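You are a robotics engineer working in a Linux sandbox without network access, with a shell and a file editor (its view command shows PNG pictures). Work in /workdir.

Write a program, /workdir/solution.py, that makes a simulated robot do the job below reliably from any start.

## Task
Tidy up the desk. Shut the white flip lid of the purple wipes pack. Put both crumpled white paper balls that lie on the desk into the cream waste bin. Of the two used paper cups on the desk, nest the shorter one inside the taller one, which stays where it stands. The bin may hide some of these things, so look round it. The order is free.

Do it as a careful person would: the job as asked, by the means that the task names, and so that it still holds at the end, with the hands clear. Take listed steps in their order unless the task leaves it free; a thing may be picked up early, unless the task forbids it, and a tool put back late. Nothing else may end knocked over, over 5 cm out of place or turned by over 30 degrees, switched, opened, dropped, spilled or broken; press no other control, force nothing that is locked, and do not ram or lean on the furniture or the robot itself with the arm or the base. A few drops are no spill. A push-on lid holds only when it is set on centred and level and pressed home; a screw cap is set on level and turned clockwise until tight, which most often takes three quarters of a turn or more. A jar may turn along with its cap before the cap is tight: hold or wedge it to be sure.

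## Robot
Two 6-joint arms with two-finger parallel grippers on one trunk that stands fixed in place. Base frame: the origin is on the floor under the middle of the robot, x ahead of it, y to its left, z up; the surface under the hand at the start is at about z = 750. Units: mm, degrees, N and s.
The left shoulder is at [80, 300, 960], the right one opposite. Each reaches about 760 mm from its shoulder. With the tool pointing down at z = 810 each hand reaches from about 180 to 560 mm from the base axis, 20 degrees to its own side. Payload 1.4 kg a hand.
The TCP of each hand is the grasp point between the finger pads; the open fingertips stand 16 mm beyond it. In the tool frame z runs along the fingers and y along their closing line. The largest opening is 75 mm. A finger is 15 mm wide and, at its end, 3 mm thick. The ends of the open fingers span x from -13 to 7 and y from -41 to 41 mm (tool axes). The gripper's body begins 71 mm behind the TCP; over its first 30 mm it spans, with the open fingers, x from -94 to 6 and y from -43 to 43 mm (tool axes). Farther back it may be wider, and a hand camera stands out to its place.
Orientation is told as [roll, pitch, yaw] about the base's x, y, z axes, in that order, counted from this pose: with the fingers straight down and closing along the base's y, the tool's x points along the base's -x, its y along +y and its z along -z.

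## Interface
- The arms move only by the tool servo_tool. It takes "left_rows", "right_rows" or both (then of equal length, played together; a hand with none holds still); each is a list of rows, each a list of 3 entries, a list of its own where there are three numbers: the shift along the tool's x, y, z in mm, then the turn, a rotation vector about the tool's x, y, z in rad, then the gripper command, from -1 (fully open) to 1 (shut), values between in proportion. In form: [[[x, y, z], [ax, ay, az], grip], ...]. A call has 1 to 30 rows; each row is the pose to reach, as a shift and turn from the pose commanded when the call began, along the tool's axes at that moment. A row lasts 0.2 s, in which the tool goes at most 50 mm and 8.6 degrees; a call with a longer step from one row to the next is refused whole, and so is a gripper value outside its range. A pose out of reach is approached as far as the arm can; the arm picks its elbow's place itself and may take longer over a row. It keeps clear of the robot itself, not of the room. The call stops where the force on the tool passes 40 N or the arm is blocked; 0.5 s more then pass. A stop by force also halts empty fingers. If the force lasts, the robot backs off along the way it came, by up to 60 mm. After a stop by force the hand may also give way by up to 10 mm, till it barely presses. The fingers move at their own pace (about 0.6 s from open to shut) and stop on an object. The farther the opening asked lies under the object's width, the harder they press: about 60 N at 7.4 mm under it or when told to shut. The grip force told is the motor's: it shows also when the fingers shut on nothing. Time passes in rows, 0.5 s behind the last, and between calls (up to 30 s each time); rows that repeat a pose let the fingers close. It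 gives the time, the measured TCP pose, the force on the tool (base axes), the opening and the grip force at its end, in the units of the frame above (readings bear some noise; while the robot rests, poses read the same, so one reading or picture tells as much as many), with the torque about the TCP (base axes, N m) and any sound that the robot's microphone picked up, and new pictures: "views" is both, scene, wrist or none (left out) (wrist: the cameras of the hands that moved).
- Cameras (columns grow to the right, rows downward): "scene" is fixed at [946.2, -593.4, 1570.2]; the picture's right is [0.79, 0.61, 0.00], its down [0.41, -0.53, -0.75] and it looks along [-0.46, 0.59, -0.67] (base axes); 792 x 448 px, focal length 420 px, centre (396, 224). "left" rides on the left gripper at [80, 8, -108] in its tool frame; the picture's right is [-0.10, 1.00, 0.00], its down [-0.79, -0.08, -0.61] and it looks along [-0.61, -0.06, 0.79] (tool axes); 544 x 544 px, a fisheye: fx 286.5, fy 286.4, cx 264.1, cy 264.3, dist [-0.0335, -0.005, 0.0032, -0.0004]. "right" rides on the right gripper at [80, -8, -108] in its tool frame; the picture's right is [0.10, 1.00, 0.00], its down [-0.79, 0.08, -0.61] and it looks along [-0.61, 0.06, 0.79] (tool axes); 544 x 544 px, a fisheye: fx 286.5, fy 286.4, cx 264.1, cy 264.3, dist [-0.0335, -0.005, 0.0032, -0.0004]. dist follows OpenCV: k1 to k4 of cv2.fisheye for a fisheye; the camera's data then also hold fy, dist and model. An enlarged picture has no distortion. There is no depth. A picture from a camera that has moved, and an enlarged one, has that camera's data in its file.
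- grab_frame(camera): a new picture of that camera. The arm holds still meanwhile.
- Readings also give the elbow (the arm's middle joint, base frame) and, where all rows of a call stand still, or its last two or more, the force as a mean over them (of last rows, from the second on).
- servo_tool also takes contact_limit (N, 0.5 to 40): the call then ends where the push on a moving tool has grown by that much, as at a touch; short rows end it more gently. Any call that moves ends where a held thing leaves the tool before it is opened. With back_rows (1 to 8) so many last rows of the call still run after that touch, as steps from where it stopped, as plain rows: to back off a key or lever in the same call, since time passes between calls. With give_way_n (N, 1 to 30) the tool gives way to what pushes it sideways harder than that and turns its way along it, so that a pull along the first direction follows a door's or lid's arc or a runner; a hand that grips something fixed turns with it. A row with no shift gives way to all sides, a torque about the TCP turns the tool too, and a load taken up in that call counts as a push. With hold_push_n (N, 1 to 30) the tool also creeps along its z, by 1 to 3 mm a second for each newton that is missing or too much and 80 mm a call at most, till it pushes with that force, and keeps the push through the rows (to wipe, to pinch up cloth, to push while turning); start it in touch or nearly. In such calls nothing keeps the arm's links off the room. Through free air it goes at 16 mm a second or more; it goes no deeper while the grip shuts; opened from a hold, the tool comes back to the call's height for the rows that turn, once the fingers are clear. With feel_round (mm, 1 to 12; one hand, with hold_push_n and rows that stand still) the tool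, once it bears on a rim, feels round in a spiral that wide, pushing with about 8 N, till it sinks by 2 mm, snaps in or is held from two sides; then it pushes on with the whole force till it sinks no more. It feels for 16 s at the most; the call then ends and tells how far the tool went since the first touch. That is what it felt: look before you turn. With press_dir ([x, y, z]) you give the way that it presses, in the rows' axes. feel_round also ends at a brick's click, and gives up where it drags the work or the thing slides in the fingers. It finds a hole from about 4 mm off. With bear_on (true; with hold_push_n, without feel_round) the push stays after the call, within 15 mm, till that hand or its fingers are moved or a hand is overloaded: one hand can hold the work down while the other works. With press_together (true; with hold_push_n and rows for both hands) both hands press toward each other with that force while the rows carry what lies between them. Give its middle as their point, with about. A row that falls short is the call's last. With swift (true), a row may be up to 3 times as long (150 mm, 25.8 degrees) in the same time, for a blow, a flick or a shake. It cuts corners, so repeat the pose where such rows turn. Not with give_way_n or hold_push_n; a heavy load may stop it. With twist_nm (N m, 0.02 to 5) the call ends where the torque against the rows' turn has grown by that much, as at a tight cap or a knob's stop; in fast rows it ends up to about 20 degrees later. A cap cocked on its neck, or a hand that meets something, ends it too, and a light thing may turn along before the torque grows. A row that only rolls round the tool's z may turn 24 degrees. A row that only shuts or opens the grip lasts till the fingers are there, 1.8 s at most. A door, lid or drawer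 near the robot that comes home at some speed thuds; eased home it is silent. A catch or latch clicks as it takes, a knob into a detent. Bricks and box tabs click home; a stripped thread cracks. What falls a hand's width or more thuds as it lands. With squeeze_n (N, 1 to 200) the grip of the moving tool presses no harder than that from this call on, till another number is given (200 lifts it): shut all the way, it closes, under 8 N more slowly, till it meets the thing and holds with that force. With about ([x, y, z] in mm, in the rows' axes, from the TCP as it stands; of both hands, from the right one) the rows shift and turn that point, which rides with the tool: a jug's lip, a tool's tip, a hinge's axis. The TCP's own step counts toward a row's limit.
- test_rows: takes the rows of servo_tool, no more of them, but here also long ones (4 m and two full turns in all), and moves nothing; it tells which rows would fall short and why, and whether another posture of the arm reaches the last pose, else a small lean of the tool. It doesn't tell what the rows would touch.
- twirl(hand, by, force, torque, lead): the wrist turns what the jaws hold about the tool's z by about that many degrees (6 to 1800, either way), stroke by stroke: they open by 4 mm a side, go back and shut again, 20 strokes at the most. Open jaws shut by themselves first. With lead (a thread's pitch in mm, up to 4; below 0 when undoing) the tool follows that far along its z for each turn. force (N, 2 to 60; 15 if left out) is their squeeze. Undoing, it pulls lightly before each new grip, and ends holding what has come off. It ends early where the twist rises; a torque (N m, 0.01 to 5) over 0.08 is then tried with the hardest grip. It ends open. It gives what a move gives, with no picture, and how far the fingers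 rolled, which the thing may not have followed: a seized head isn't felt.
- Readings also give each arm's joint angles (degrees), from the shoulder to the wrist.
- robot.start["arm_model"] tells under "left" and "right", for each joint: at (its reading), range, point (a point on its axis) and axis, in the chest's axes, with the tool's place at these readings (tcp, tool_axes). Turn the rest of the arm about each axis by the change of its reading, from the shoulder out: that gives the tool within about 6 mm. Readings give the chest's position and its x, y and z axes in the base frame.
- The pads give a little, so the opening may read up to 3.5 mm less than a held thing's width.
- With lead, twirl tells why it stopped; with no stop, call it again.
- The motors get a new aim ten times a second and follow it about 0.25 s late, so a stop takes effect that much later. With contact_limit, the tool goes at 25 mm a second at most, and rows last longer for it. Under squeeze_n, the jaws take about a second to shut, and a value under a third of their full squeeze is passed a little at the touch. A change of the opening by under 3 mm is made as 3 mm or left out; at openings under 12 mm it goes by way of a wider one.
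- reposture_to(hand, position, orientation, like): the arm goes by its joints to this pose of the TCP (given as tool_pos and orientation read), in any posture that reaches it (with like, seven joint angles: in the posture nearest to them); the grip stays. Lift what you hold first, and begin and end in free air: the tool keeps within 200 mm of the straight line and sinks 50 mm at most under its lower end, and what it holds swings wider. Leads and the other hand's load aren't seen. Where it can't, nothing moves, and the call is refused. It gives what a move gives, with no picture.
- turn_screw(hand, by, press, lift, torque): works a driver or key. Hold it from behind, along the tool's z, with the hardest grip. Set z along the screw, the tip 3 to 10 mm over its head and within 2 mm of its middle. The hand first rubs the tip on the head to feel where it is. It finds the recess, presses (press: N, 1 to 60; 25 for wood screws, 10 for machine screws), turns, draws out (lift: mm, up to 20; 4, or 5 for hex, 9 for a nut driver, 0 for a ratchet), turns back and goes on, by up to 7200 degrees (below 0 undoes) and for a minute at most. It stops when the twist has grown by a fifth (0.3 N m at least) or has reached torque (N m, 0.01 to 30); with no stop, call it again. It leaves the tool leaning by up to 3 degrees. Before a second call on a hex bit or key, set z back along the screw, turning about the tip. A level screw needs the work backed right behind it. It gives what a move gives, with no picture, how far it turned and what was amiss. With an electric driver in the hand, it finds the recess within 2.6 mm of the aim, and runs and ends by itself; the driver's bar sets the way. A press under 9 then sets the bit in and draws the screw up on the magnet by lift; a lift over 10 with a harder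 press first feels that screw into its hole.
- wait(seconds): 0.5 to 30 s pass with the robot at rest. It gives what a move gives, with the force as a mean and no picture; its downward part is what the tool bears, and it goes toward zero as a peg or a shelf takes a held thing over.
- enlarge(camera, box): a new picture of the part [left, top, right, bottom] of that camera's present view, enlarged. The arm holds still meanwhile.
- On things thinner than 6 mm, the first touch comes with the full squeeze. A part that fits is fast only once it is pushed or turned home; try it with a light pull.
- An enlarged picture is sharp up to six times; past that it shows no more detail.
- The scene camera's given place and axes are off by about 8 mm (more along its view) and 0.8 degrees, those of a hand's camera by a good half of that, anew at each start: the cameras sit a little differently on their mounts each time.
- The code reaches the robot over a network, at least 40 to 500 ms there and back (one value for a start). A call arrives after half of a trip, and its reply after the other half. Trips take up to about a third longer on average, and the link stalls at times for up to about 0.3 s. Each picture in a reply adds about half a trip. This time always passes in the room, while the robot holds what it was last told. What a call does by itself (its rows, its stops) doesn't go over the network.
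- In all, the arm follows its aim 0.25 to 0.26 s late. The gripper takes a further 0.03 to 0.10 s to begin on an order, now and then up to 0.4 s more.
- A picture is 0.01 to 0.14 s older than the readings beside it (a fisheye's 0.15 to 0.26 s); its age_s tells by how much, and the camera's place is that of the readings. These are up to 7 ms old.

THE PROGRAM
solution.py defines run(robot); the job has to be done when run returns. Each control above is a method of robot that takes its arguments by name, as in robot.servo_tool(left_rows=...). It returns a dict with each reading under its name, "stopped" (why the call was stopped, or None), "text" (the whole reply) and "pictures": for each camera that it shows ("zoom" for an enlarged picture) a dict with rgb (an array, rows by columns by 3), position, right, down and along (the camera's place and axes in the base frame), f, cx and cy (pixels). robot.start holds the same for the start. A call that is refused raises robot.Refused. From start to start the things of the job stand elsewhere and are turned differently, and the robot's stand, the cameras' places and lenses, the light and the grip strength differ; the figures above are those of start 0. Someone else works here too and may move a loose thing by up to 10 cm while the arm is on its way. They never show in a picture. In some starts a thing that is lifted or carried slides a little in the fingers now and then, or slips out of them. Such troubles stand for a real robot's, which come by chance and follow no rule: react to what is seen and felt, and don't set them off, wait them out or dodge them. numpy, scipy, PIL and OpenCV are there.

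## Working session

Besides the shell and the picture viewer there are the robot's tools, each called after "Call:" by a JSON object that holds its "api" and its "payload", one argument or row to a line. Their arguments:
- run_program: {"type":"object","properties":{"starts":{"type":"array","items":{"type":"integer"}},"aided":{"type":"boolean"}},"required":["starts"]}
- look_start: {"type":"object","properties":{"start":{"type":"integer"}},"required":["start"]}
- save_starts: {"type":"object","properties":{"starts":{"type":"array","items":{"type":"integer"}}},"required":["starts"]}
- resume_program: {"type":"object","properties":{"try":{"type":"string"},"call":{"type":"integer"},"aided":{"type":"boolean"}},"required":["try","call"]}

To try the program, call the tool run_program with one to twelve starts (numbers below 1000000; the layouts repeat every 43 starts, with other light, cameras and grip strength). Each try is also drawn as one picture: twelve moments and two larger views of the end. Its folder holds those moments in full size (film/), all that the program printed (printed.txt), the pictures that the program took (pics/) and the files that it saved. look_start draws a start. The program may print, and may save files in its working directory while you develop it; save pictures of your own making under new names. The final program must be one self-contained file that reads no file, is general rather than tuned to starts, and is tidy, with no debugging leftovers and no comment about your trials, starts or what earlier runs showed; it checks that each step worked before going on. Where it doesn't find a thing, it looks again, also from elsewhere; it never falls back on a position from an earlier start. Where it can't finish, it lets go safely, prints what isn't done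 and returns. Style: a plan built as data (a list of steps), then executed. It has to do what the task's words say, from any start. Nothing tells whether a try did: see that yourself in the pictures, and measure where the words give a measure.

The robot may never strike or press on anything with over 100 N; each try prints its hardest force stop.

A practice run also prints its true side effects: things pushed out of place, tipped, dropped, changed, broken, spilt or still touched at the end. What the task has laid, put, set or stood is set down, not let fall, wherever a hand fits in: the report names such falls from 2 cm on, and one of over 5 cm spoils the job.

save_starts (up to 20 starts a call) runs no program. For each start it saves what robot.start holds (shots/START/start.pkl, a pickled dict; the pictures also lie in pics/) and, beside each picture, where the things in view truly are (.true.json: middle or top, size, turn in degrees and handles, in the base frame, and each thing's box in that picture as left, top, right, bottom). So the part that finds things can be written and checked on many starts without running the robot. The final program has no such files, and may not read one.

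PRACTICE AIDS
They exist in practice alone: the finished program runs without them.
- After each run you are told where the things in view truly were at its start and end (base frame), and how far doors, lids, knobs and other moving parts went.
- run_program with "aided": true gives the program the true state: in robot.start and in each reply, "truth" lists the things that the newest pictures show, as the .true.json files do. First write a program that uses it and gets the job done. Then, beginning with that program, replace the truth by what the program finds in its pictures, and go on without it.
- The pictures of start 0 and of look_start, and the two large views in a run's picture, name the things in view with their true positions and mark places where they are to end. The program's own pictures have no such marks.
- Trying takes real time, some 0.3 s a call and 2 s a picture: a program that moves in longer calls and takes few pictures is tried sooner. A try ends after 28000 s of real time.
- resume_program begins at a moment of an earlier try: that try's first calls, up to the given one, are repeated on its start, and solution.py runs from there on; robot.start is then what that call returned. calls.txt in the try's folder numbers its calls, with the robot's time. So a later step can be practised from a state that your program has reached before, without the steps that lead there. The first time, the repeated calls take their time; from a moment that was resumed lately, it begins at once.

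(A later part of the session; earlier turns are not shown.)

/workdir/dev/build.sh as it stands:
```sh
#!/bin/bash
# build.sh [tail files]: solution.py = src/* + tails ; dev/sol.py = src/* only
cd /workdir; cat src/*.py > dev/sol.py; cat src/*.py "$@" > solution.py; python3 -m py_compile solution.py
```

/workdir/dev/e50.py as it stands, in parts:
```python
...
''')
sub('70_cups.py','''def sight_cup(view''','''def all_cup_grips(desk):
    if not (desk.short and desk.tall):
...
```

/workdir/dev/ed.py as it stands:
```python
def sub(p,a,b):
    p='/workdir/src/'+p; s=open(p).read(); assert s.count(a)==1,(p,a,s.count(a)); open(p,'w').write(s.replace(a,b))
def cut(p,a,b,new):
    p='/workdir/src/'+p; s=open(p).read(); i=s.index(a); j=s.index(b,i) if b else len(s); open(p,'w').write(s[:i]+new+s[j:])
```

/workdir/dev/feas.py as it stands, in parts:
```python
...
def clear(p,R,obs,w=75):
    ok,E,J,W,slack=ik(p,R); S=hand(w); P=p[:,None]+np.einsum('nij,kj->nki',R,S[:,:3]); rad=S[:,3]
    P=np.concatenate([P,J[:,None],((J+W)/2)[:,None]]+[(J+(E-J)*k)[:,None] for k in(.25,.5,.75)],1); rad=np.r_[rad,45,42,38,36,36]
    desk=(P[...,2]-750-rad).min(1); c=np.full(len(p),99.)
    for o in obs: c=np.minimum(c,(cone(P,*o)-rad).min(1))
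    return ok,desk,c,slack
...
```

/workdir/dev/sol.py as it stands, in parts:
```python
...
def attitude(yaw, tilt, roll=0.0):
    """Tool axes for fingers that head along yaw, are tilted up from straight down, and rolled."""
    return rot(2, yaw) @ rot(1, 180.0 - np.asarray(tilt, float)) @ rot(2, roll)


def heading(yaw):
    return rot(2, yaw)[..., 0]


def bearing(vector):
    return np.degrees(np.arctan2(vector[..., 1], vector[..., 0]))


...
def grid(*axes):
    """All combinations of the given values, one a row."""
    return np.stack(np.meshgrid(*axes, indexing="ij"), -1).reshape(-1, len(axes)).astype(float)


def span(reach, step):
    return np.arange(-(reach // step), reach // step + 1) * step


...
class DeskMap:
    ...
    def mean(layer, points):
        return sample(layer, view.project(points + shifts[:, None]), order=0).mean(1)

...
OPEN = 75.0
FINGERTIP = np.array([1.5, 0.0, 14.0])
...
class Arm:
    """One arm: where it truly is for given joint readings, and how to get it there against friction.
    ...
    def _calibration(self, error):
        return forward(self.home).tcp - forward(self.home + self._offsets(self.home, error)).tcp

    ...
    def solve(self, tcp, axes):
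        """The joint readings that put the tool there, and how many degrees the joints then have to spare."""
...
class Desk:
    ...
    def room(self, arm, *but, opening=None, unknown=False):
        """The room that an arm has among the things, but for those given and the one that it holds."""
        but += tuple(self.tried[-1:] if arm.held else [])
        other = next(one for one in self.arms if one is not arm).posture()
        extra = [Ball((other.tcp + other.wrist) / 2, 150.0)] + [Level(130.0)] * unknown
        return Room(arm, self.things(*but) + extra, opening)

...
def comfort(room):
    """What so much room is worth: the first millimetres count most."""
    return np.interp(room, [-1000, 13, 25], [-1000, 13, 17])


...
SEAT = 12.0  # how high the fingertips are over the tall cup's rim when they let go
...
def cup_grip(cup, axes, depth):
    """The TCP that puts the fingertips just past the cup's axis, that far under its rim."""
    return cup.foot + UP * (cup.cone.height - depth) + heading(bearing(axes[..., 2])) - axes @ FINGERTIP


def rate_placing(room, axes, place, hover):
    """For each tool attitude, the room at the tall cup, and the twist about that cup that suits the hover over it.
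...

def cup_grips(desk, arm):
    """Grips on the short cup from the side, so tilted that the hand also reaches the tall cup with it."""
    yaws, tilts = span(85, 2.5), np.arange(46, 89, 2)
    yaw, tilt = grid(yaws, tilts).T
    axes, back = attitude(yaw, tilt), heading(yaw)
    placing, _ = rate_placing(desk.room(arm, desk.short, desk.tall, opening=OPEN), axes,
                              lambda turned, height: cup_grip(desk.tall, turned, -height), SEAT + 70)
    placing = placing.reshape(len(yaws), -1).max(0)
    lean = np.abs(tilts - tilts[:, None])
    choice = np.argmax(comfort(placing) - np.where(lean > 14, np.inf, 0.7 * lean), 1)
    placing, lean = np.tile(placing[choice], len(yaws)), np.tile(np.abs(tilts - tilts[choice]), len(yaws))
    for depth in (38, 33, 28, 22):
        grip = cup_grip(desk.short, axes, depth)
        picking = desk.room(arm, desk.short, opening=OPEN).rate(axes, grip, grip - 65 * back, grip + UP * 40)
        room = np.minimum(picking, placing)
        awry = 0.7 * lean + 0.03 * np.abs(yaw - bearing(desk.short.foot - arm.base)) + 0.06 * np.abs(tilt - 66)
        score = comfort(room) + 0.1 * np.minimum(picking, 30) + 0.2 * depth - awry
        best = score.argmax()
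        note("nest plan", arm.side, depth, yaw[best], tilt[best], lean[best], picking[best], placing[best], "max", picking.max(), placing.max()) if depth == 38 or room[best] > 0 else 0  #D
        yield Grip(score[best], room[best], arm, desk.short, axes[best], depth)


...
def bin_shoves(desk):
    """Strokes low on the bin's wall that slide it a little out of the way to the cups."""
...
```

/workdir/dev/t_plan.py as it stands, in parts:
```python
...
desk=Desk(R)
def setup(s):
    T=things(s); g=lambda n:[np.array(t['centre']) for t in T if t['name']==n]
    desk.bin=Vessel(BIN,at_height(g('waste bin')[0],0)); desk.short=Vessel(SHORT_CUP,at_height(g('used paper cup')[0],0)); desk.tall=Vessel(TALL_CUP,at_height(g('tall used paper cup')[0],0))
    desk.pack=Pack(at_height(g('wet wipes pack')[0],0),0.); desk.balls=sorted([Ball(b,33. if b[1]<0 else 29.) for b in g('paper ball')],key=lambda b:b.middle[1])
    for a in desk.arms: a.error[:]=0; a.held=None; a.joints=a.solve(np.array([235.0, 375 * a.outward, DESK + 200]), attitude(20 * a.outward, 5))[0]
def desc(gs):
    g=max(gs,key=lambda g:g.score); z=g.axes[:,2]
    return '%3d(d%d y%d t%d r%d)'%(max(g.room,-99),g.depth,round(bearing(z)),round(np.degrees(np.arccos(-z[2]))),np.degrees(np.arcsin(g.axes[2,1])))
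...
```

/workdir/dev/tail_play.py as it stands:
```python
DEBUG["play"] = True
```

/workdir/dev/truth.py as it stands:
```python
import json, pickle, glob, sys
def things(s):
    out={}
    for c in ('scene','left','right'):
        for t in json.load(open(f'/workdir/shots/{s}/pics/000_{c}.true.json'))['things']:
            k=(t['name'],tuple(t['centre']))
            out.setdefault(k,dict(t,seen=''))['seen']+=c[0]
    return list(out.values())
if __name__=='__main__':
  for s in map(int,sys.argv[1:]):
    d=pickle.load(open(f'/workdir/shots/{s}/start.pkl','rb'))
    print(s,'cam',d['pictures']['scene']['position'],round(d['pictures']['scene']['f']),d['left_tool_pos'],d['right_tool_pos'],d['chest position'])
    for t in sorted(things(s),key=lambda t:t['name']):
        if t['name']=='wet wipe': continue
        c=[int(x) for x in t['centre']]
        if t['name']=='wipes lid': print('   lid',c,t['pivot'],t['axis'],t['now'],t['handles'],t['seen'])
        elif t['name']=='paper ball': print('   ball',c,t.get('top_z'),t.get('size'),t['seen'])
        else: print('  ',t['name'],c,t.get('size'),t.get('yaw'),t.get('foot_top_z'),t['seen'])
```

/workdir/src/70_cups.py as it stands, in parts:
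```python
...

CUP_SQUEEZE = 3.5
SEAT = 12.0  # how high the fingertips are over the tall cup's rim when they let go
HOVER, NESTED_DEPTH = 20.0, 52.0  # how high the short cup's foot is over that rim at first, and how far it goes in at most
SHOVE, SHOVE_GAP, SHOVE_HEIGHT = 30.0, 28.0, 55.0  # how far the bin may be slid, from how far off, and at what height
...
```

```bash
cd /workdir/dev; cat data.py | head -20; cat > t62.py <<'EOF'
from t_plan import *
sol.note=lambda *w:None
L,R_=desk.arms
def reach(arm,tilt,height,which=None):
    # farthest x of the fingertips at y=-270
    xs=np.arange(780,880,0.5); ax=attitude(np.full(len(xs),2.5),tilt)
    tcp=np.c_[xs,np.full(len(xs),-270),np.full(len(xs),865+height)]-ax@FINGERTIP
    j,sp=arm.solve(tcp,ax); return xs[sp>0].max() if (sp>0).any() else 0
for name,err,cup in (('521236',[-0.8,-0.9,-0.5,-1.5,0.5,0.7,0.4,0.4,0.3,7.4,-17.6,0.5,-0.6,-0.4],837.4),('516033',[-0.3,-0.4,0,-2.1,0.5,0.7,0.2,0.4,0.5,-6.7,3,0.1,-0.7,2.1],827.4),('6010',[-0.3,-0.1,-0.3,-2.3,0.6,0.9,0.2,0.4,0.6,-5.8,-3.8,0.7,-0.5,-0.7],821),('zero',[0]*14,833)):
    R_.error=np.array(err,float)
    print(name,'cal',R_._calibration(R_.error),[(t,reach(R_,t,12)-cup,reach(R_,t,82)-cup) for t in (80,84,88,92,96,100,104)])
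EOF
python3 t62.py; grep -h "look right" ../runs/04[4-7]*/out.txt | wc -l; grep -n "placing\|over\|held\|cup 115" ../runs/044_start516033/out.txt ../runs/040_start6010/out.txt | grep -v "look over" | cut -c1-200
```

```text
import sys,pickle,glob,os
sys.path.insert(0,'/workdir/dev')
from sol import *; from mont import mont; from ov import bright
np.set_printoptions(precision=1,suppress=True,linewidth=200)
def unpack(d):
    v=View(d['lens'],d['position'],d['axes']); v.usable=np.unpackbits(d['usable'])[:v.usable.size].reshape(v.usable.shape); v.wood=d['wood']; v.meta=d; return v
def load(path):
    d=pickle.load(open(path,'rb')); return unpack(d['scene']),[unpack(w) for w in d['wrist']],d['truth']
def tint(v,mask,col=(0,0,90)):
    im=bright(v.lens['rgb']); im[mask]=im[mask]*.6+col; return im
def fit(im,w,h): k=min(w/im.shape[1],h/im.shape[0]); return cv2.resize(im,None,fx=k,fy=k,interpolation=cv2.INTER_AREA)
def show(v,ves,im=None,col=(0,0,255),r=5):
    im=bright(v.lens['rgb']) if im is None else im
    P=ves.place(cone_edges(ves.cone,ves.local(v.position))[0])
    for u in v.project(P): cv2.circle(im,(int(u[0]*8),int(u[1]*8)),r,col,-1,cv2.LINE_AA,3)
    return im
def crop(v,im,p,h,size=300):
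    u=v.project(p); k=size/(2*h*v.scale(p)); return cv2.warpAffine(im,np.array([[k,0,size/2-k*u[0]],[0,k,size/2-k*u[1]]]),(size,size),flags=cv2.INTER_CUBIC)
521236 cal [-8.7  2.9 -3.5] [(80, np.float64(-7.899999999999977), np.float64(-14.399999999999977)), (84, np.float64(-2.3999999999999773), np.float64(-6.399999999999977)), (88, np.float64(1.6000000000000227), np.float64(0.10000000000002274)), (92, np.float64(3.6000000000000227), np.float64(4.600000000000023)), (96, np.float64(3.6000000000000227), np.float64(7.100000000000023)), (100, np.float64(1.6000000000000227), np.float64(7.600000000000023)), (104, np.float64(-1.8999999999999773), np.float64(6.600000000000023))]
516033 cal [-8.1 -0.1  0.8] [(80, np.float64(-5.399999999999977), np.float64(-10.399999999999977)), (84, np.float64(0.10000000000002274), np.float64(-2.3999999999999773)), (88, np.float64(4.100000000000023), np.float64(3.6000000000000227)), (92, np.float64(5.600000000000023), np.float64(8.100000000000023)), (96, np.float64(5.600000000000023), np.float64(10.100000000000023)), (100, np.float64(3.6000000000000227), np.float64(10.600000000000023)), (104, np.float64(-0.39999999999997726), np.float64(9.100000000000023))]
6010 cal [-10.3  -0.6   1.5] [(80, np.float64(-6.5), np.float64(-12.0)), (84, np.float64(-1.0), np.float64(-4.0)), (88, np.float64(3.0), np.float64(2.0)), (92, np.float64(4.5), np.float64(6.5)), (96, np.float64(4.5), np.float64(8.5)), (100, np.float64(2.5), np.float64(9.5)), (104, np.float64(-1.0), np.float64(8.0))]
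zero cal [0. 0. 0.] [(80, np.float64(2.0), np.float64(-3.5)), (84, np.float64(7.5), np.float64(4.5)), (88, np.float64(11.5), np.float64(10.5)), (92, np.float64(13.5), np.float64(15.0)), (96, np.float64(13.5), np.float64(17.5)), (100, np.float64(11.5), np.float64(18.0)), (104, np.float64(7.5), np.float64(16.5))]
92
../runs/044_start516033/out.txt:133:[view 29 held]
../runs/044_start516033/out.txt:134:held 0.84 [ 1.4 -0.1 -0.3] [-1.4  2.7  0. ] 0.88 58.5
../runs/044_start516033/out.txt:135:placing 2.5 -9.0 0 28.32 68.36
../runs/044_start516033/out.txt:139:[view 30 held]
../runs/044_start516033/out.txt:140:held 0.86 [-0.5 -1.   0.2] [-0.8  1.8 -0. ] 0.92 58.2
../runs/044_start516033/out.txt:142:cup 115.0 [ 820.2 -264.3  752.2] [-3.6 -3.   2. ] [2.  3.5 0. ] 0.81
../runs/044_start516033/out.txt:146:cup 115.0 [ 825.4 -269.5  753.9] [ 1.5 -2.7  1.8] [-0.4 -0.1  0. ] 0.86
../runs/044_start516033/out.txt:147:  over [-2.1  2.5 -3. ] 2.5 34.4
../runs/044_start516033/out.txt:150:cup 115.0 [ 826.9 -269.   754.5] [ 0.5 -0.1  0.6] [ 0.2 -1.1  0. ] 0.92
../runs/044_start516033/out.txt:151:  over [-1.2 -0.9 -3.8] 2.5 34.31
../runs/044_start516033/out.txt:154:cup 115.0 [ 828.7 -268.8  753.8] [-0.2 -0.1 -0.7] [ 0.5 -3.1  0. ] 0.86
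../runs/044_start516033/out.txt:155:  over [ 0.3 -1.   1.9] 2.5 34.65
../runs/044_start516033/out.txt:160:cup 115.0 [ 819.6 -270.4  748.4] [-8.2 -1.5 -5.4] [ 0.3 -2.2  0. ] 0.96
../runs/044_start516033/out.txt:161:  over [ 6.7  0.5 -2. ] 2.5 34.61
../runs/040_start6010/out.txt:309:[view 37 held]
../runs/040_start6010/out.txt:310:held 0.87 [2.4 0.1 0.2] [-0.1 -0.  -0. ] 0.98 61.0
../runs/040_start6010/out.txt:311:placing 5.0 -9.0 0 26.37 76.93
../runs/040_start6010/out.txt:314:[view 38 held]
../runs/040_start6010/out.txt:315:held 0.87 [-0.5  0.5 -0.5] [-1.3 -0.5 -0. ] 0.87 61.0
../runs/040_start6010/out.txt:317:cup 115.0 [ 822.3 -260.   750. ] [1.4 0.9 0. ] [0.4 0.1 0. ] 0.97
../runs/040_start6010/out.txt:321:cup 115.0 [ 822.  -260.5  751.3] [-0.9 -0.2  1.3] [ 0.2 -0.4  0. ] 0.86
../runs/040_start6010/out.txt:322:  over [1.7 1.9 0.4] 5.0 25.58
../runs/040_start6010/out.txt:325:cup 115.0 [ 821.5 -263.4  749.7] [-0.3 -2.6 -1.6] [-0.1 -0.2  0. ] 0.87
../runs/040_start6010/out.txt:326:  over [-0.5  2.2 -1.5] 5.0 29.83
../runs/040_start6010/out.txt:331:cup 115.0 [ 823.5 -263.8  751.4] [-1.7 -1.9  1.5] [ 1.4 -4.   0. ] 0.95
../runs/040_start6010/out.txt:332:  over [ 1.3  0.9 -5.5] 5.0 32.7
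../runs/040_start6010/out.txt:335:cup 115.0 [ 824.1 -263.7  750.3] [-3.3  0.6 -1.6] [ 0.9 -7.9  0. ] 1.0
../runs/040_start6010/out.txt:336:  over [ 2.7 -0.9 -0. ] 5.0 34.35
```

```bash
cd /workdir/dev; cp sol.py sol_old.py; grep -n "def cup_grips" -A22 ../src/70_cups.py; cat > /tmp/e.py <<'EOF'
from ed import *
cut('70_cups.py','def cup_grips(','    for depth in (38','''def cup_grips(desk, arm):
    """Grips on the short cup from the side, so tilted that the hand also reaches the tall cup with it.

    There the cup may lean a little, which puts its foot ahead of the fingertips or behind them."""
    yaws, tilts, leans = span(85, 2.5), np.arange(46, 89, 2), span(14, 3.5)
    yaw, tilt, lean = grid(yaws, tilts, leans).T
    ahead = 40 * np.sin(np.radians(lean))[:, None] * heading(yaw)
    placing, _ = rate_placing(desk.room(arm, desk.short, desk.tall, opening=OPEN), attitude(yaw, tilt + lean),
                              lambda turned, height: cup_grip(desk.tall, turned, -height) - ahead, SEAT + 70)
    placing = placing.reshape(len(yaws), len(tilts), -1).max(0)
    choice = np.argmax(comfort(placing) - 0.7 * np.abs(leans), 1)
    placing, lean = np.tile(placing[np.arange(len(tilts)), choice], len(yaws)), np.tile(np.abs(leans[choice]), len(yaws))
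    yaw, tilt = grid(yaws, tilts).T
    axes, back = attitude(yaw, tilt), heading(yaw)
''')
EOF
PYTHONPATH=. python3 /tmp/e.py; bash build.sh dev/tail_play.py; cat truth.py | head -20; cat > t63.py <<'EOF'
from t_plan import *
import sol_old,re
sol.note=sol_old.note=lambda *w:None; L,Rr=desk.arms
lay={}
for d in sorted(glob.glob('/workdir/shots/*')): lay.setdefault(int(os.path.basename(d))%43,int(os.path.basename(d)))
print(len(lay))
for k in sorted(lay):
    setup(lay[k]); desk.balls=[]; out=[]
    Rr.error=np.array([-0.3,-0.4,0,-2.1,0.5,0.7,0.2,0.4,0.5,0,0,0,0,0.])
    for m in (sol_old,sol):
        t=time.time(); gs=list(m.cup_grips(desk,Rr)); out+=[desc(gs),'%.1fs'%(time.time()-t)]
    print(k,*out,flush=True)
EOF
python3 t63.py
```

```text
25:def cup_grips(desk, arm):
26-    """Grips on the short cup from the side, so tilted that the hand also reaches the tall cup with it."""
27-    yaws, tilts = span(85, 2.5), np.arange(46, 89, 2)
28-    yaw, tilt = grid(yaws, tilts).T
29-    axes, back = attitude(yaw, tilt), heading(yaw)
30-    placing, _ = rate_placing(desk.room(arm, desk.short, desk.tall, opening=OPEN), axes,
31-                              lambda turned, height: cup_grip(desk.tall, turned, -height), SEAT + 70)
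32-    placing = placing.reshape(len(yaws), -1).max(0)
33-    lean = np.abs(tilts - tilts[:, None])
34-    choice = np.argmax(comfort(placing) - np.where(lean > 14, np.inf, 0.7 * lean), 1)
35-    placing, lean = np.tile(placing[choice], len(yaws)), np.tile(np.abs(tilts - tilts[choice]), len(yaws))
36-    for depth in (38, 33, 28, 22):
37-        grip = cup_grip(desk.short, axes, depth)
38-        picking = desk.room(arm, desk.short, opening=OPEN).rate(axes, grip, grip - 65 * back, grip + UP * 40)
39-        room = np.minimum(picking, placing)
40-        awry = 0.7 * lean + 0.03 * np.abs(yaw - bearing(desk.short.foot - arm.base)) + 0.06 * np.abs(tilt - 66)
41-        score = comfort(room) + 0.1 * np.minimum(picking, 30) + 0.2 * depth - awry
42-        best = score.argmax()
43-        note("nest plan", arm.side, depth, yaw[best], tilt[best], lean[best], picking[best], placing[best], "max", picking.max(), placing.max()) if depth == 38 or room[best] > 0 else 0  #D
44-        yield Grip(score[best], room[best], arm, desk.short, axes[best], depth)
45-
46-
47-def all_cup_grips(desk):
import json, pickle, glob, sys
def things(s):
    out={}
    for c in ('scene','left','right'):
        for t in json.load(open(f'/workdir/shots/{s}/pics/000_{c}.true.json'))['things']:
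            k=(t['name'],tuple(t['centre']))
            out.setdefault(k,dict(t,seen=''))['seen']+=c[0]
    return list(out.values())
if __name__=='__main__':
  for s in map(int,sys.argv[1:]):
    d=pickle.load(open(f'/workdir/shots/{s}/start.pkl','rb'))
    print(s,'cam',d['pictures']['scene']['position'],round(d['pictures']['scene']['f']),d['left_tool_pos'],d['right_tool_pos'],d['chest position'])
    for t in sorted(things(s),key=lambda t:t['name']):
        if t['name']=='wet wipe': continue
        c=[int(x) for x in t['centre']]
        if t['name']=='wipes lid': print('   lid',c,t['pivot'],t['axis'],t['now'],t['handles'],t['seen'])
        elif t['name']=='paper ball': print('   ball',c,t.get('top_z'),t.get('size'),t['seen'])
        else: print('  ',t['name'],c,t.get('size'),t.get('yaw'),t.get('foot_top_z'),t['seen'])
31
0  21(d38 y30 t66 r0) 0.6s  21(d38 y30 t66 r0) 2.2s
1  32(d38 y-45 t66 r0) 0.7s  32(d38 y-45 t66 r0) 2.6s
2  29(d38 y40 t66 r0) 0.6s  29(d38 y40 t66 r0) 2.1s
3  22(d22 y-2 t74 r0) 0.4s  24(d28 y-2 t72 r0) 0.9s
4  25(d22 y-45 t74 r0) 0.5s  25(d28 y-42 t72 r0) 1.0s
5  12(d22 y-20 t76 r0) 0.5s  13(d38 y25 t68 r0) 1.1s
6  26(d22 y-7 t74 r0) 0.5s  24(d38 y-7 t66 r0) 0.9s
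7  25(d22 y42 t74 r0) 0.4s  24(d28 y40 t72 r0) 0.8s
8   0(d38 y28 t68 r0) 0.5s   2(d38 y25 t64 r0) 1.7s
9  30(d38 y-5 t64 r0) 0.7s  30(d38 y-5 t64 r0) 2.4s
10  25(d33 y7 t70 r0) 0.5s  25(d33 y7 t70 r0) 1.3s
11  23(d38 y32 t66 r0) 0.6s  23(d38 y32 t66 r0) 2.1s
12  21(d38 y-2 t66 r0) 0.7s  21(d38 y-2 t66 r0) 2.3s
13  31(d38 y22 t66 r0) 0.6s  31(d38 y22 t66 r0) 2.6s
14  32(d38 y38 t66 r0) 0.6s  32(d38 y38 t66 r0) 2.2s
15  25(d38 y-38 t68 r0) 0.4s  25(d38 y-38 t68 r0) 1.2s
16  31(d38 y38 t66 r0) 0.5s  31(d38 y38 t66 r0) 1.9s
17  31(d38 y-7 t56 r0) 0.6s  31(d38 y-7 t56 r0) 2.1s
18  21(d38 y-2 t68 r0) 0.5s  21(d38 y-2 t68 r0) 1.5s
19   8(d22 y2 t76 r0) 0.5s   8(d22 y2 t76 r0) 1.1s
20  17(d22 y5 t74 r0) 0.5s  25(d22 y5 t74 r0) 1.3s
21  35(d38 y-15 t66 r0) 0.7s  35(d38 y-15 t66 r0) 2.8s
22  34(d38 y-12 t66 r0) 0.6s  34(d38 y-12 t66 r0) 2.0s
23  33(d38 y35 t64 r0) 0.6s  33(d38 y35 t64 r0) 2.3s
24  32(d38 y58 t66 r0) 0.5s  32(d38 y58 t66 r0) 2.3s
25  30(d38 y2 t66 r0) 0.7s  30(d38 y2 t66 r0) 2.1s
26  31(d38 y-38 t66 r0) 0.6s  31(d38 y-38 t66 r0) 2.1s
27  14(d38 y-50 t66 r0) 0.4s  14(d38 y-50 t66 r0) 2.2s
28  15(d33 y2 t70 r0) 0.6s  15(d33 y2 t70 r0) 1.9s
29  24(d22 y42 t74 r0) 0.3s  25(d28 y42 t72 r0) 0.7s
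30  35(d38 y-12 t66 r0) 0.6s  35(d38 y-12 t66 r0) 2.1s
```

Call:
{"api": "save_starts", "payload": {
  "starts": [31,32,33,34,35,36,37,38,39,40,41,42]
}}

```text
shots/31: start.pkl, pics/000_scene.true.json, pics/000_right.true.json, pics/000_left.true.json
shots/32: start.pkl, pics/000_scene.true.json, pics/000_right.true.json, pics/000_left.true.json
shots/33: start.pkl, pics/000_scene.true.json, pics/000_right.true.json, pics/000_left.true.json
shots/34: start.pkl, pics/000_scene.true.json, pics/000_right.true.json, pics/000_left.true.json
shots/35: start.pkl, pics/000_scene.true.json, pics/000_right.true.json, pics/000_left.true.json
shots/36: start.pkl, pics/000_scene.true.json, pics/000_right.true.json, pics/000_left.true.json
shots/37: start.pkl, pics/000_scene.true.json, pics/000_right.true.json, pics/000_left.true.json
shots/38: start.pkl, pics/000_scene.true.json, pics/000_right.true.json, pics/000_left.true.json
shots/39: start.pkl, pics/000_scene.true.json, pics/000_right.true.json, pics/000_left.true.json
shots/40: start.pkl, pics/000_scene.true.json, pics/000_right.true.json, pics/000_left.true.json
shots/41: start.pkl, pics/000_scene.true.json, pics/000_right.true.json, pics/000_left.true.json
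shots/42: start.pkl, pics/000_scene.true.json, pics/000_right.true.json, pics/000_left.true.json
```

```bash
cd /workdir/dev; grep -H "^placing" ../runs/04[0-7]*/out.txt | python3 -c "
import sys,re,collections
D=collections.defaultdict(list)
for l in sys.stdin:
    m=re.search(r'start(\d+)/out.txt:placing (\S+) (\S+) (\S+) (\S+) (\S+)',l)
    D[int(m[1])%43].append('%s/%d/%d'%(m[3],float(m[5]),float(m[6])))
for k in sorted(D): print(k,*D[k])
"
```

```text
0 0.0/26/60
1 0.0/27/61
2 0.0/33/61
3 -3.0/3/75 0.0/2/76 -1.0/3/75
4 -3.0/27/70 -1.0/30/76
5 -3.0/14/76
6 -2.0/6/75
7 -6.0/29/75 0.0/30/79
8 -4.0/13/75
9 0.0/42/60
10 0.0/25/60
11 0.0/22/59
12 0.0/24/60 0.0/26/61 0.0/25/59 0.0/24/61 0.0/24/59 0.0/26/60 0.0/26/59 0.0/22/62 0.0/25/61 0.0/24/59 0.0/23/60 0.0/25/62 0.0/24/60
13 0.0/28/60 0.0/29/59
14 0.0/27/60
15 0.0/28/61
16 0.0/25/60
17 0.0/27/62
18 0.0/25/60
19 -7.0/12/78 -8.0/12/75 -7.0/12/77
20 0.0/21/60 0.0/26/62
21 0.0/25/60
22 0.0/26/59
23 0.0/39/61 0.0/37/60 0.0/39/58 0.0/28/59
24 0.0/27/58 0.0/28/57 0.0/26/60
25 0.0/27/61 0.0/28/61 0.0/25/60
26 -1.0/31/58 0.0/26/61 0.0/27/59
27 0.0/14/59 -1.0/20/61
28 0.0/17/59
29 -6.0/23/69 -11.0/28/65 -9.0/23/66 -6.0/29/64
30 0.0/27/59
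31 0.0/25/61
32 0.0/17/59
33 -9.0/26/76 -9.0/28/68
34 -1.0/27/76
35 0.0/28/62
36 0.0/27/59
37 0.0/25/59
38 -3.0/17/59
39 0.0/16/61
40 -2.0/6/77 0.0/23/58
41 0.0/28/60
42 0.0/14/60
```

```bash
cd /workdir/dev; cat > /tmp/e.py <<'EOF'
from ed import *
sub('70_cups.py','np.argmax(comfort(placing) - 0.7 * np.abs(leans), 1)','np.argmax(comfort(placing) - LEAN_COST * np.abs(leans), 1)')
sub('70_cups.py','awry = 0.7 * lean + 0.03','awry = LEAN_COST * lean + 0.03')
sub('70_cups.py','CUP_SQUEEZE = 3.5\n','CUP_SQUEEZE = 3.5\nLEAN_COST = 1.1  # the room that a degree of lean of the held cup has to gain\n')
EOF
PYTHONPATH=. python3 /tmp/e.py; bash build.sh dev/tail_play.py; cat > t63.py <<'EOF'
from t_plan import *
import sol_old,re
L,Rr=desk.arms
log=[]
sol.note=sol_old.note=lambda *w:log.append(w)
for k in (map(int,sys.argv[1:]) if sys.argv[1:] else range(43)):
    try: setup(k)
    except IndexError: print(k,'hidden'); continue
    desk.balls=[]; out=[]
    Rr.error=np.array([-0.3,-0.4,0,-2.1,0.5,0.7,0.2,0.4,0.5,0,0,0,0,0.])
    for m,c in ((sol_old,0),(sol,0.7),(sol,1.1),(sol,1.5)):
        sol.LEAN_COST=c; log.clear(); gs=list(m.cup_grips(desk,Rr)); g=max(gs,key=lambda g:g.score); w=[w for w in log if w[2]==g.depth]
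        out+=['| d%d t%d L%4.1f pick%3d place%3d'%(g.depth,w[0][4],w[0][5],max(w[0][6],-99),max(-99,w[0][7])) if w else '| none']
    if len(set(o[:9] for o in out))>1 or 'L 0.0' not in out[0]: print('%2d'%k,*out,flush=True)
EOF
python3 t63.py
```

```text
 3 | d22 t74 L 6.0 pick 26 place 22 | d28 t72 L 7.0 pick 24 place 26 | d28 t72 L 7.0 pick 24 place 26 | d22 t74 L 3.5 pick 26 place 15
 4 | d22 t74 L 2.0 pick 26 place 25 | d28 t72 L 3.5 pick 25 place 28 | d28 t72 L 3.5 pick 25 place 28 | d22 t76 L 0.0 pick 17 place 25
 5 | d22 t76 L 4.0 pick 17 place 12 | d38 t68 L10.5 pick 25 place 13 | d22 t76 L 3.5 pick 17 place 11 | d22 t76 L 3.5 pick 17 place 11
 6 | d22 t74 L12.0 pick 26 place 27 | d38 t66 L14.0 pick 35 place 24 | d22 t74 L 7.0 pick 26 place 17 | d22 t74 L 7.0 pick 26 place 17
 7 | d22 t74 L12.0 pick 26 place 25 | d28 t72 L10.5 pick 24 place 27 | d28 t72 L10.5 pick 24 place 27 | d28 t74 L 7.0 pick 14 place 14
 8 | d38 t68 L 0.0 pick 25 place  0 | d38 t64 L 3.5 pick 32 place  2 | d38 t68 L 0.0 pick 25 place  0 | d38 t68 L 0.0 pick 25 place  0
19 | d22 t76 L10.0 pick 17 place  8 | d22 t76 L 7.0 pick 17 place  8 | d22 t76 L 7.0 pick 17 place  8 | d22 t78 L 0.0 pick  7 place  1
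29 | d22 t74 L12.0 pick 25 place 24 | d28 t72 L10.5 pick 25 place 27 | d28 t72 L10.5 pick 25 place 27 | d28 t74 L 7.0 pick 14 place 13
33 | d28 t74 L14.0 pick 14 place  8 | d28 t72 L14.0 pick 25 place 26 | d28 t72 L14.0 pick 25 place 26 | d28 t74 L10.5 pick 14 place 14
34 | d22 t74 L 4.0 pick 26 place 28 | d22 t74 L 3.5 pick 26 place 30 | d22 t74 L 3.5 pick 26 place 30 | d22 t76 L 0.0 pick 17 place 16
40 | d38 t70 L 6.0 pick  5 place  5 | d28 t76 L 0.0 pick  3 place  5 | d28 t76 L 0.0 pick  3 place  5 | d28 t76 L 0.0 pick  3 place  5
```

```bash
cd /workdir/dev; cat > t64.py <<'EOF'
import sys,re,glob,numpy as np
rows=[]
for f in sorted(sum((glob.glob(p+'/out.txt') for p in sys.argv[1:]),[])):
    t=open(f).read(); P=re.findall(r'^placing (\S+) (\S+) (\S+) (\S+) (\S+)',t,re.M)
    if not P: continue
    S=[l for l in t.split('\n') if l.startswith('survey ')]
    V=lambda l:[np.array([float(x) for x in m.split(',')]) for m in re.findall(r"'Vessel', array\(\[([^\]]*)\]",l)]
    a=[v for l in S for v in V(l) if v[2]==807.5]; b=[v for v in V(S[-1]) if 810<v[2]<840]
    if not a or not b: continue
    s=int(re.search(r'start(\d+)',f)[1]); inner=re.findall(r'^inner (\S+) (\S+)',t,re.M)
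    rows.append((float(P[-1][1]),s%43,f.split('/')[-2],'room',P[-1][3],'hang',P[-1][4],'moved',(b[0]-a[-1])[:2].round(),inner))
for r in sorted(rows):
    if r[0]!=0 or np.abs(r[8]).max()>5 or len(rows)<20: print(*r)
print(len(rows))
EOF
python3 t64.py '../runs/04[0-7]*'
```

```text
-11.0 29 043_start29 room 28.29 hang 65.88 moved [-4. -1.] []
-9.0 33 040_start6010 room 26.37 hang 76.93 moved [0. 1.] []
-9.0 33 044_start516033 room 28.32 hang 68.36 moved [-19. -16.] []
-8.0 19 045_start185822 room 12.39 hang 75.43 moved [ 0. -4.] [('141.47', '0.86')]
-7.0 19 040_start1051 room 12.93 hang 78.87 moved [ 1. -1.] []
-7.0 19 046_start185822 room 12.64 hang 77.84 moved [ 1. -4.] [('142.43', '0.82')]
-6.0 29 047_start3813 room 29.0 hang 64.1 moved [-7. -5.] [('137.85', '0.82')]
-3.0 4 040_start3014 room 27.79 hang 70.17 moved [ 0. -0.] []
-3.0 5 045_start9078 room 14.46 hang 76.1 moved [ 0. -5.] [('140.35', '0.89')]
-3.0 38 041_start38 room 17.29 hang 59.41 moved [-2.  1.] []
-2.0 6 045_start100841 room 6.15 hang 75.5 moved [-4. -0.] [('141.44', '0.82')]
-2.0 40 041_start40 room 6.7 hang 77.08 moved [ 0. -3.] []
-1.0 3 045_start382187 room 3.41 hang 75.52 moved [-9. -3.] [('141.37', '0.75')]
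-1.0 4 044_start73835 room 30.08 hang 76.2 moved [-2. -2.] []
-1.0 27 047_start47714 room 20.74 hang 61.27 moved [ 2. -1.] [('140.87', '0.75')]
-1.0 34 041_start34 room 27.37 hang 76.5 moved [-2. -2.] []
0.0 23 043_start23 room 39.93 hang 58.12 moved [-23.  -5.] []
57
```

```bash
cd /workdir/dev; cat > /tmp/e.py <<'EOF'
from ed import *
sub('70_cups.py','np.argmax(comfort(placing) - LEAN_COST * np.abs(leans), 1)','np.argmax(comfort(placing) - LEAN_COST * leans ** 2, 1)')
sub('70_cups.py','awry = LEAN_COST * lean + 0.03','awry = LEAN_COST * lean ** 2 + 0.03')
sub('70_cups.py','np.tile(np.abs(leans[choice]), len(yaws))','np.tile(leans[choice], len(yaws))')
sub('70_cups.py','LEAN_COST = 1.1  # the room that a degree of lean of the held cup has to gain\n','LEAN_COST = 0.1  # times the square of the held cup\'s lean: the room that this lean has to gain\n')
EOF
PYTHONPATH=. python3 /tmp/e.py; bash build.sh dev/tail_play.py; sed -i 's/((sol_old,0),(sol,0.7),(sol,1.1),(sol,1.5))/((sol_old,0),(sol,0.07),(sol,0.1),(sol,0.14))/' t63.py; python3 t63.py 0 3 4 5 6 7 8 10 19 20 27 28 29 32 33 34 38 39 40 42
```

```text
 3 | d22 t74 L 6.0 pick 26 place 22 | d28 t72 L 7.0 pick 24 place 26 | d28 t72 L 7.0 pick 24 place 26 | d22 t74 L 3.5 pick 26 place 15
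 4 | d22 t74 L 2.0 pick 26 place 25 | d28 t72 L 3.5 pick 25 place 28 | d28 t72 L 3.5 pick 25 place 28 | d28 t72 L 3.5 pick 25 place 28
 5 | d22 t76 L 4.0 pick 17 place 12 | d28 t74 L 7.0 pick 14 place 15 | d22 t76 L 3.5 pick 17 place 11 | d22 t76 L 3.5 pick 17 place 11
 6 | d22 t74 L12.0 pick 26 place 27 | d22 t74 L 7.0 pick 26 place 17 | d22 t74 L 7.0 pick 26 place 17 | d22 t74 L 7.0 pick 26 place 17
 7 | d22 t74 L12.0 pick 26 place 25 | d28 t72 L10.5 pick 24 place 27 | d28 t74 L 7.0 pick 14 place 14 | d28 t74 L 7.0 pick 14 place 14
 8 | d38 t68 L 0.0 pick 25 place  0 | d38 t64 L 3.5 pick 32 place  2 | d38 t64 L 3.5 pick 32 place  2 | d38 t64 L 3.5 pick 32 place  2
10 | d33 t70 L 0.0 pick 25 place 26 | d38 t66 L 3.5 pick 34 place 27 | d38 t66 L 3.5 pick 34 place 27 | d38 t66 L 3.5 pick 34 place 27
19 | d22 t76 L10.0 pick 17 place  8 | d22 t76 L 7.0 pick 17 place  8 | d22 t76 L 7.0 pick 17 place  8 | d22 t78 L 3.5 pick  7 place  4
28 | d33 t70 L 0.0 pick 25 place 15 | d38 t66 L 3.5 pick 30 place 16 | d38 t66 L 3.5 pick 30 place 16 | d38 t66 L 3.5 pick 30 place 16
29 | d22 t74 L12.0 pick 25 place 24 | d28 t72 L10.5 pick 25 place 27 | d28 t74 L 7.0 pick 14 place 13 | d28 t74 L 7.0 pick 14 place 13
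32 | d38 t60 L 0.0 pick 18 place 16 | d38 t60 L 3.5 pick 18 place 20 | d38 t56 L 0.0 pick 27 place 13 | d38 t60 L 0.0 pick 18 place 16
33 | d28 t74 L14.0 pick 14 place  8 | d28 t74 L10.5 pick 14 place 14 | d28 t74 L10.5 pick 14 place 14 | d28 t74 L10.5 pick 14 place 14
34 | d22 t74 L 4.0 pick 26 place 28 | d22 t74 L 3.5 pick 26 place 30 | d22 t74 L 3.5 pick 26 place 30 | d22 t74 L 3.5 pick 26 place 30
38 | d33 t70 L 0.0 pick 24 place 20 | d38 t68 L 3.5 pick 24 place 23 | d38 t68 L 3.5 pick 24 place 23 | d38 t68 L 3.5 pick 24 place 23
39 | d33 t70 L 0.0 pick 25 place 16 | d38 t68 L 3.5 pick 25 place 18 | d38 t68 L 3.5 pick 25 place 18 | d38 t68 L 3.5 pick 25 place 18
40 | d38 t70 L 6.0 pick  5 place  5 | d38 t70 L 3.5 pick  4 place  2 | d38 t70 L 3.5 pick  4 place  2 | d28 t76 L 0.0 pick  3 place  5
42 | d38 t58 L 0.0 pick 18 place 17 | d38 t56 L 0.0 pick 20 place 16 | d38 t58 L 0.0 pick 18 place 17 | d38 t58 L 0.0 pick 18 place 17
```

```bash
cd /workdir/dev; cat > /tmp/e.py <<'EOF'
from ed import *
sub('70_cups.py','np.argmax(comfort(placing) - LEAN_COST * leans ** 2, 1)','np.argmax(comfort(placing) - lean_cost(leans), 1)')
sub('70_cups.py','awry = LEAN_COST * lean ** 2 + 0.03','awry = lean_cost(lean) + 0.03')
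sub('70_cups.py','LEAN_COST = 0.1  # times the square of the held cup\'s lean: the room that this lean has to gain\n','')
sub('70_cups.py','def cup_grips(desk, arm):','''def lean_cost(lean):
    """The room that has to be gained to make it worth leaning the held cup so far."""
    return 0.45 * np.abs(lean) + 0.06 * lean ** 2


def cup_grips(desk, arm):''')
EOF
PYTHONPATH=. python3 /tmp/e.py; bash build.sh dev/tail_play.py; sed -i 's/((sol_old,0),(sol,0.07),(sol,0.1),(sol,0.14))/((sol_old,0),(sol,0))/' t63.py; python3 t63.py; cat > t65.py <<'EOF'
# reach margins of the far layouts over many arm errors
from t_plan import *
import sol_old
L,Rr=desk.arms; sol.note=sol_old.note=lambda *w:None
rng=np.random.default_rng(0)
for k in map(int,sys.argv[1:]):
    setup(k); desk.balls=[]; out=[]
    for n in range(14):
        Rr.error=Arm.USUAL_ERROR+Arm.ERROR_SPREAD*rng.normal(size=14)*np.r_[np.ones(9),np.zeros(5)]
        out.append('%d>%d'%tuple(max(-99,max(g.room for g in m.cup_grips(desk,Rr))) for m in (sol_old,sol)))
    print(k,*out,flush=True)
EOF
python3 t65.py 33 19 29 7 6 3 5
```

```text
 3 | d22 t74 L 6.0 pick 26 place 22 | d28 t72 L 7.0 pick 24 place 26
 4 | d22 t74 L 2.0 pick 26 place 25 | d28 t72 L 3.5 pick 25 place 28
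 5 | d22 t76 L 4.0 pick 17 place 12 | d22 t76 L 3.5 pick 17 place 11
 6 | d22 t74 L12.0 pick 26 place 27 | d22 t74 L 7.0 pick 26 place 17
 7 | d22 t74 L12.0 pick 26 place 25 | d28 t74 L 7.0 pick 14 place 14
 8 | d38 t68 L 0.0 pick 25 place  0 | d38 t64 L 3.5 pick 32 place  2
19 | d22 t76 L10.0 pick 17 place  8 | d22 t76 L 7.0 pick 17 place  8
29 | d22 t74 L12.0 pick 25 place 24 | d28 t74 L 7.0 pick 14 place 13
33 | d28 t74 L14.0 pick 14 place  8 | d28 t74 L10.5 pick 14 place 14
34 | d22 t74 L 4.0 pick 26 place 28 | d22 t74 L 3.5 pick 26 place 30
40 | d38 t70 L 6.0 pick  5 place  5 | d28 t76 L 0.0 pick  3 place  5
33 23>24 10>20 -99>21 23>24 -99>14 23>24 23>24 23>24 21>24 -99>20 23>25 21>23 23>24 23>24
19 12>11 12>11 12>11 12>11 12>11 -9>-3 8>8 12>11 8>4 12>11 8>7 8>7 8>4 -5>-2
29 25>25 25>25 25>25 25>25 25>25 25>25 -99>-2 25>24 25>25 21>22 25>25 25>25 24>24 25>25
7 -99>22 26>25 26>25 26>24 -99>17 26>25 27>25 26>25 -99>10 26>25 24>23 4>24 26>24 25>25
6 26>25 21>27 26>25 22>23 21>27 21>26 26>18 21>27 21>27 24>27 16>24 26>26 21>27 -99>22
3 -99>16 26>25 25>25 26>26 26>26 24>24 22>26 25>24 26>26 26>26 26>25 22>25 26>26 26>26
5 13>14 1>4 13>14 6>5 13>14 13>14 8>6 13>14 13>14 12>15 13>14 13>14 11>11 13>14
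```

```bash
cd /workdir/dev; cat > t66.py <<'EOF'
# room at the cups in tight layouts, over the arm errors that were learnt in earlier runs
from t_plan import *
import re
L,Rr=desk.arms; sol.note=lambda *w:None
E={}
for f in sorted(glob.glob('../runs/04*/out.txt')):
    m=re.findall(r'^look right True \[[^\]]*\] \[([^\]]*)\]',open(f).read(),re.M)
    if m: E[re.search(r'start(\d+)',f)[1]]=np.array(m[-1].split(),float)
E=np.array(list(E.values())); print(len(E),E.mean(0),E.std(0),E.min(0),E.max(0),sep='\n')
cal=np.array([Rr._calibration(e) for e in E]); print(np.sort(cal[:,0]))
pick=np.argsort(cal[:,0])[[0,1,2,3,5,8,15,30,-2,-1]]
for k in map(int,sys.argv[1:]):
    setup(k); desk.balls=[]; out=[]
    for e in E[pick]:
        Rr.error=e*np.r_[np.ones(9),np.zeros(5)]
        out.append('%3d'%max(-99,max(g.room for g in cup_grips(desk,Rr))))
    print('%2d'%k,*out,flush=True)
EOF
python3 t66.py 3 4 5 6 7 8 19 20 29 33 34 40
```

```text
56
[-0.1 -0.4 -0.2 -0.4 -0.5  0.   0.3  0.4  0.5  0.5  0.2  0.6 -0.1  0.1]
[0.3 0.4 0.4 2.  1.6 2.1 0.1 0.1 0.2 9.1 9.8 0.5 0.4 1. ]
[ -0.8  -1.3  -1.2  -5.   -3.8  -7.5   0.    0.1   0.1 -20.  -17.6  -1.6  -1.   -2.4]
[ 0.7  0.3  0.8  4.9  2.5  4.7  0.5  0.7  0.8 31.6 32.2  1.9  0.9  1.9]
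[-26.4 -17.1 -17.  -15.3 -13.4 -13.4 -12.1 -12.1 -11.6 -10.6  -9.6  -9.3  -8.9  -8.9  -8.7  -8.4  -8.4  -7.5  -7.4  -7.   -6.8  -6.1  -5.2  -5.2  -5.   -4.5  -3.2  -3.   -3.   -2.7  -2.6  -1.7  -1.6
  -1.5  -1.3  -0.7   0.1   2.9   5.1   5.2   5.3   5.9   6.    6.5   7.3   7.4   7.7   7.7   7.9   8.9  11.   12.5  13.3  13.5  16.   20.8]
 3  21  21  22  23  24  23  25  25  26  26
 4  25  25  25  27  28  26  29  29  29  32
 5   7  11  11  14  14  13  14  13  14  14
 6  14  22  22  23  25  25  20  23  27  27
 7  16  19  19  24  23  22  17  26  25  25
 8   0  -5  -5  -5  -5   0   0   2   4   4
19  -2  -1   1   3   2   7   8  11  11  11
20  17  19  20  20  20  20  25  22  22  22
29  15  18  19  24  22  22  25  20  25  25
33 -99  17  17  18  20  18  18  24  24  24
34  25  25  25  25  25  25  26  31  28  28
40   3   2   2   2   2   3   3   0   3   3
```

```bash
cd /workdir/dev; cat > t67.py <<'EOF'
from t_plan import *
import re
L,Rr=desk.arms; sol.note=lambda *w:None
def errors(side,arm):
    E={}
    for f in sorted(glob.glob('../runs/04*/out.txt')):
        m=re.findall(r'^look %s True \[[^\]]*\] \[([^\]]*)\]'%side,open(f).read(),re.M)
        if m: E[re.search(r'start(\d+)',f)[1]]=np.array(m[-1].split(),float)
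    E=np.array(list(E.values()))*np.r_[np.ones(9),np.zeros(5)]; return E[np.argsort([arm._calibration(e)[0] for e in E])]
ER,EL=errors('right',Rr),errors('left',L)
if __name__=='__main__':
  for k in (19,8,40):
    for i in (0,1,3,8,30):
        setup(k); desk.balls=[]; Rr.error=ER[i]; t=time.time(); S=list(bin_shoves(desk))
        print(k,i,'%d'%max(g.room for g in cup_grips(desk,Rr)),[(s.arm.side,int(bearing(s.places[2]-s.places[0])),int(max(-99,s.room))) for s in S],'%.0fs'%(time.time()-t),flush=True)
EOF
python3 t67.py
```

```text
19 0 -2 [('left', 0, -16), ('right', 0, -16), ('left', 22, -16), ('right', 22, -16), ('left', 45, -8), ('right', 45, -8), ('right', 67, 2), ('right', 90, 8), ('left', -112, -5), ('left', -90, -18), ('left', -67, -18), ('right', -67, -18), ('left', -45, -20), ('right', -45, -20), ('left', -22, -21), ('right', -22, -21)] 15s
19 1 -1 [('left', 0, -16), ('right', 0, -16), ('left', 22, -13), ('right', 22, -13), ('left', 45, 0), ('right', 45, 0), ('right', 67, 7), ('right', 90, 12), ('left', -112, -4), ('left', -90, -5), ('left', -67, -19), ('right', -67, -19), ('left', -45, -20), ('right', -45, -20), ('left', -22, -19), ('right', -22, -19)] 16s
19 3 3 [('left', 0, -16), ('right', 0, -16), ('left', 22, -13), ('right', 22, -13), ('left', 45, 1), ('right', 45, 1), ('right', 67, 9), ('right', 90, 12), ('left', -112, 6), ('left', -90, -3), ('left', -67, -18), ('right', -67, -18), ('left', -45, -19), ('right', -45, -19), ('left', -22, -19), ('right', -22, -19)] 16s
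19 8 7 [('left', 0, -17), ('right', 0, -17), ('left', 22, -13), ('right', 22, -13), ('left', 45, 4), ('right', 45, 4), ('right', 67, 12), ('right', 90, 12), ('left', -112, 1), ('left', -90, -9), ('left', -67, -12), ('right', -67, -12), ('left', -45, -15), ('right', -45, -15), ('left', -22, -19), ('right', -22, -19)] 17s
19 30 11 [('left', 0, -14), ('right', 0, -14), ('left', 22, -2), ('right', 22, -2), ('left', 45, 6), ('right', 45, 6), ('right', 67, 12), ('right', 90, 15), ('left', -112, 7), ('left', -90, 1), ('left', -67, -6), ('right', -67, -6), ('left', -45, -13), ('right', -45, -13), ('left', -22, -14), ('right', -22, -14)] 18s
8 0 4 [('left', 0, -3), ('right', 0, -3), ('right', 22, 3), ('right', 45, 10), ('right', 67, 12), ('left', -112, 2), ('left', -90, -6), ('right', -90, -6), ('left', -67, -11), ('right', -67, -11), ('left', -45, -15), ('right', -45, -15), ('left', -22, -4), ('right', -22, -4)] 22s
8 1 4 [('left', 0, -3), ('right', 0, -3), ('right', 22, 3), ('right', 45, 10), ('right', 67, 12), ('left', -112, 2), ('left', -90, -6), ('right', -90, -6), ('left', -67, -11), ('right', -67, -11), ('left', -45, -15), ('right', -45, -15), ('left', -22, -4), ('right', -22, -4)] 22s
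8 3 4 [('left', 0, -3), ('right', 0, -3), ('right', 22, 3), ('right', 45, 10), ('right', 67, 12), ('left', -112, 2), ('left', -90, -6), ('right', -90, -6), ('left', -67, -11), ('right', -67, -11), ('left', -45, -15), ('right', -45, -15), ('left', -22, -4), ('right', -22, -4)] 21s
8 8 4 [('left', 0, -3), ('right', 0, -3), ('right', 22, 3), ('right', 45, 10), ('right', 67, 12), ('left', -112, 2), ('left', -90, -6), ('right', -90, -6), ('left', -67, -11), ('right', -67, -11), ('left', -45, -15), ('right', -45, -15), ('left', -22, -4), ('right', -22, -4)] 22s
8 30 4 [('left', 0, -3), ('right', 0, -3), ('right', 22, 3), ('right', 45, 10), ('right', 67, 12), ('left', -112, 2), ('left', -90, -6), ('right', -90, -6), ('left', -67, -11), ('right', -67, -11), ('left', -45, -15), ('right', -45, -15), ('left', -22, -4), ('right', -22, -4)] 22s
40 0 4 [('right', 22, -8), ('right', 45, 2), ('right', 67, 7), ('right', 90, 11), ('right', 135, 24), ('left', -112, 6), ('left', -90, -3), ('right', -90, -3), ('left', -67, -14), ('right', -67, -14), ('left', -45, -11), ('right', -45, -11), ('left', -22, -9)] 31s
40 1 4 [('right', 22, -8), ('right', 45, 2), ('right', 67, 7), ('right', 90, 11), ('right', 135, 24), ('left', -112, 6), ('left', -90, -3), ('right', -90, -3), ('left', -67, -14), ('right', -67, -14), ('left', -45, -11), ('right', -45, -11), ('left', -22, -9)] 30s
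40 3 4 [('right', 22, -8), ('right', 45, 2), ('right', 67, 7), ('right', 90, 11), ('right', 135, 24), ('left', -112, 6), ('left', -90, -3), ('right', -90, -3), ('left', -67, -14), ('right', -67, -14), ('left', -45, -11), ('right', -45, -11), ('left', -22, -9)] 40s
40 8 4 [('right', 22, -8), ('right', 45, 2), ('right', 67, 7), ('right', 90, 11), ('right', 135, 24), ('left', -112, 6), ('left', -90, -3), ('right', -90, -3), ('left', -67, -14), ('right', -67, -14), ('left', -45, -11), ('right', -45, -11), ('left', -22, -9)] 45s
40 30 4 [('right', 22, -8), ('right', 45, 2), ('right', 67, 7), ('right', 90, 11), ('right', 135, 24), ('left', -112, 6), ('left', -90, -3), ('right', -90, -3), ('left', -67, -14), ('right', -67, -14), ('left', -45, -11), ('right', -45, -11), ('left', -22, -9)] 42s
```

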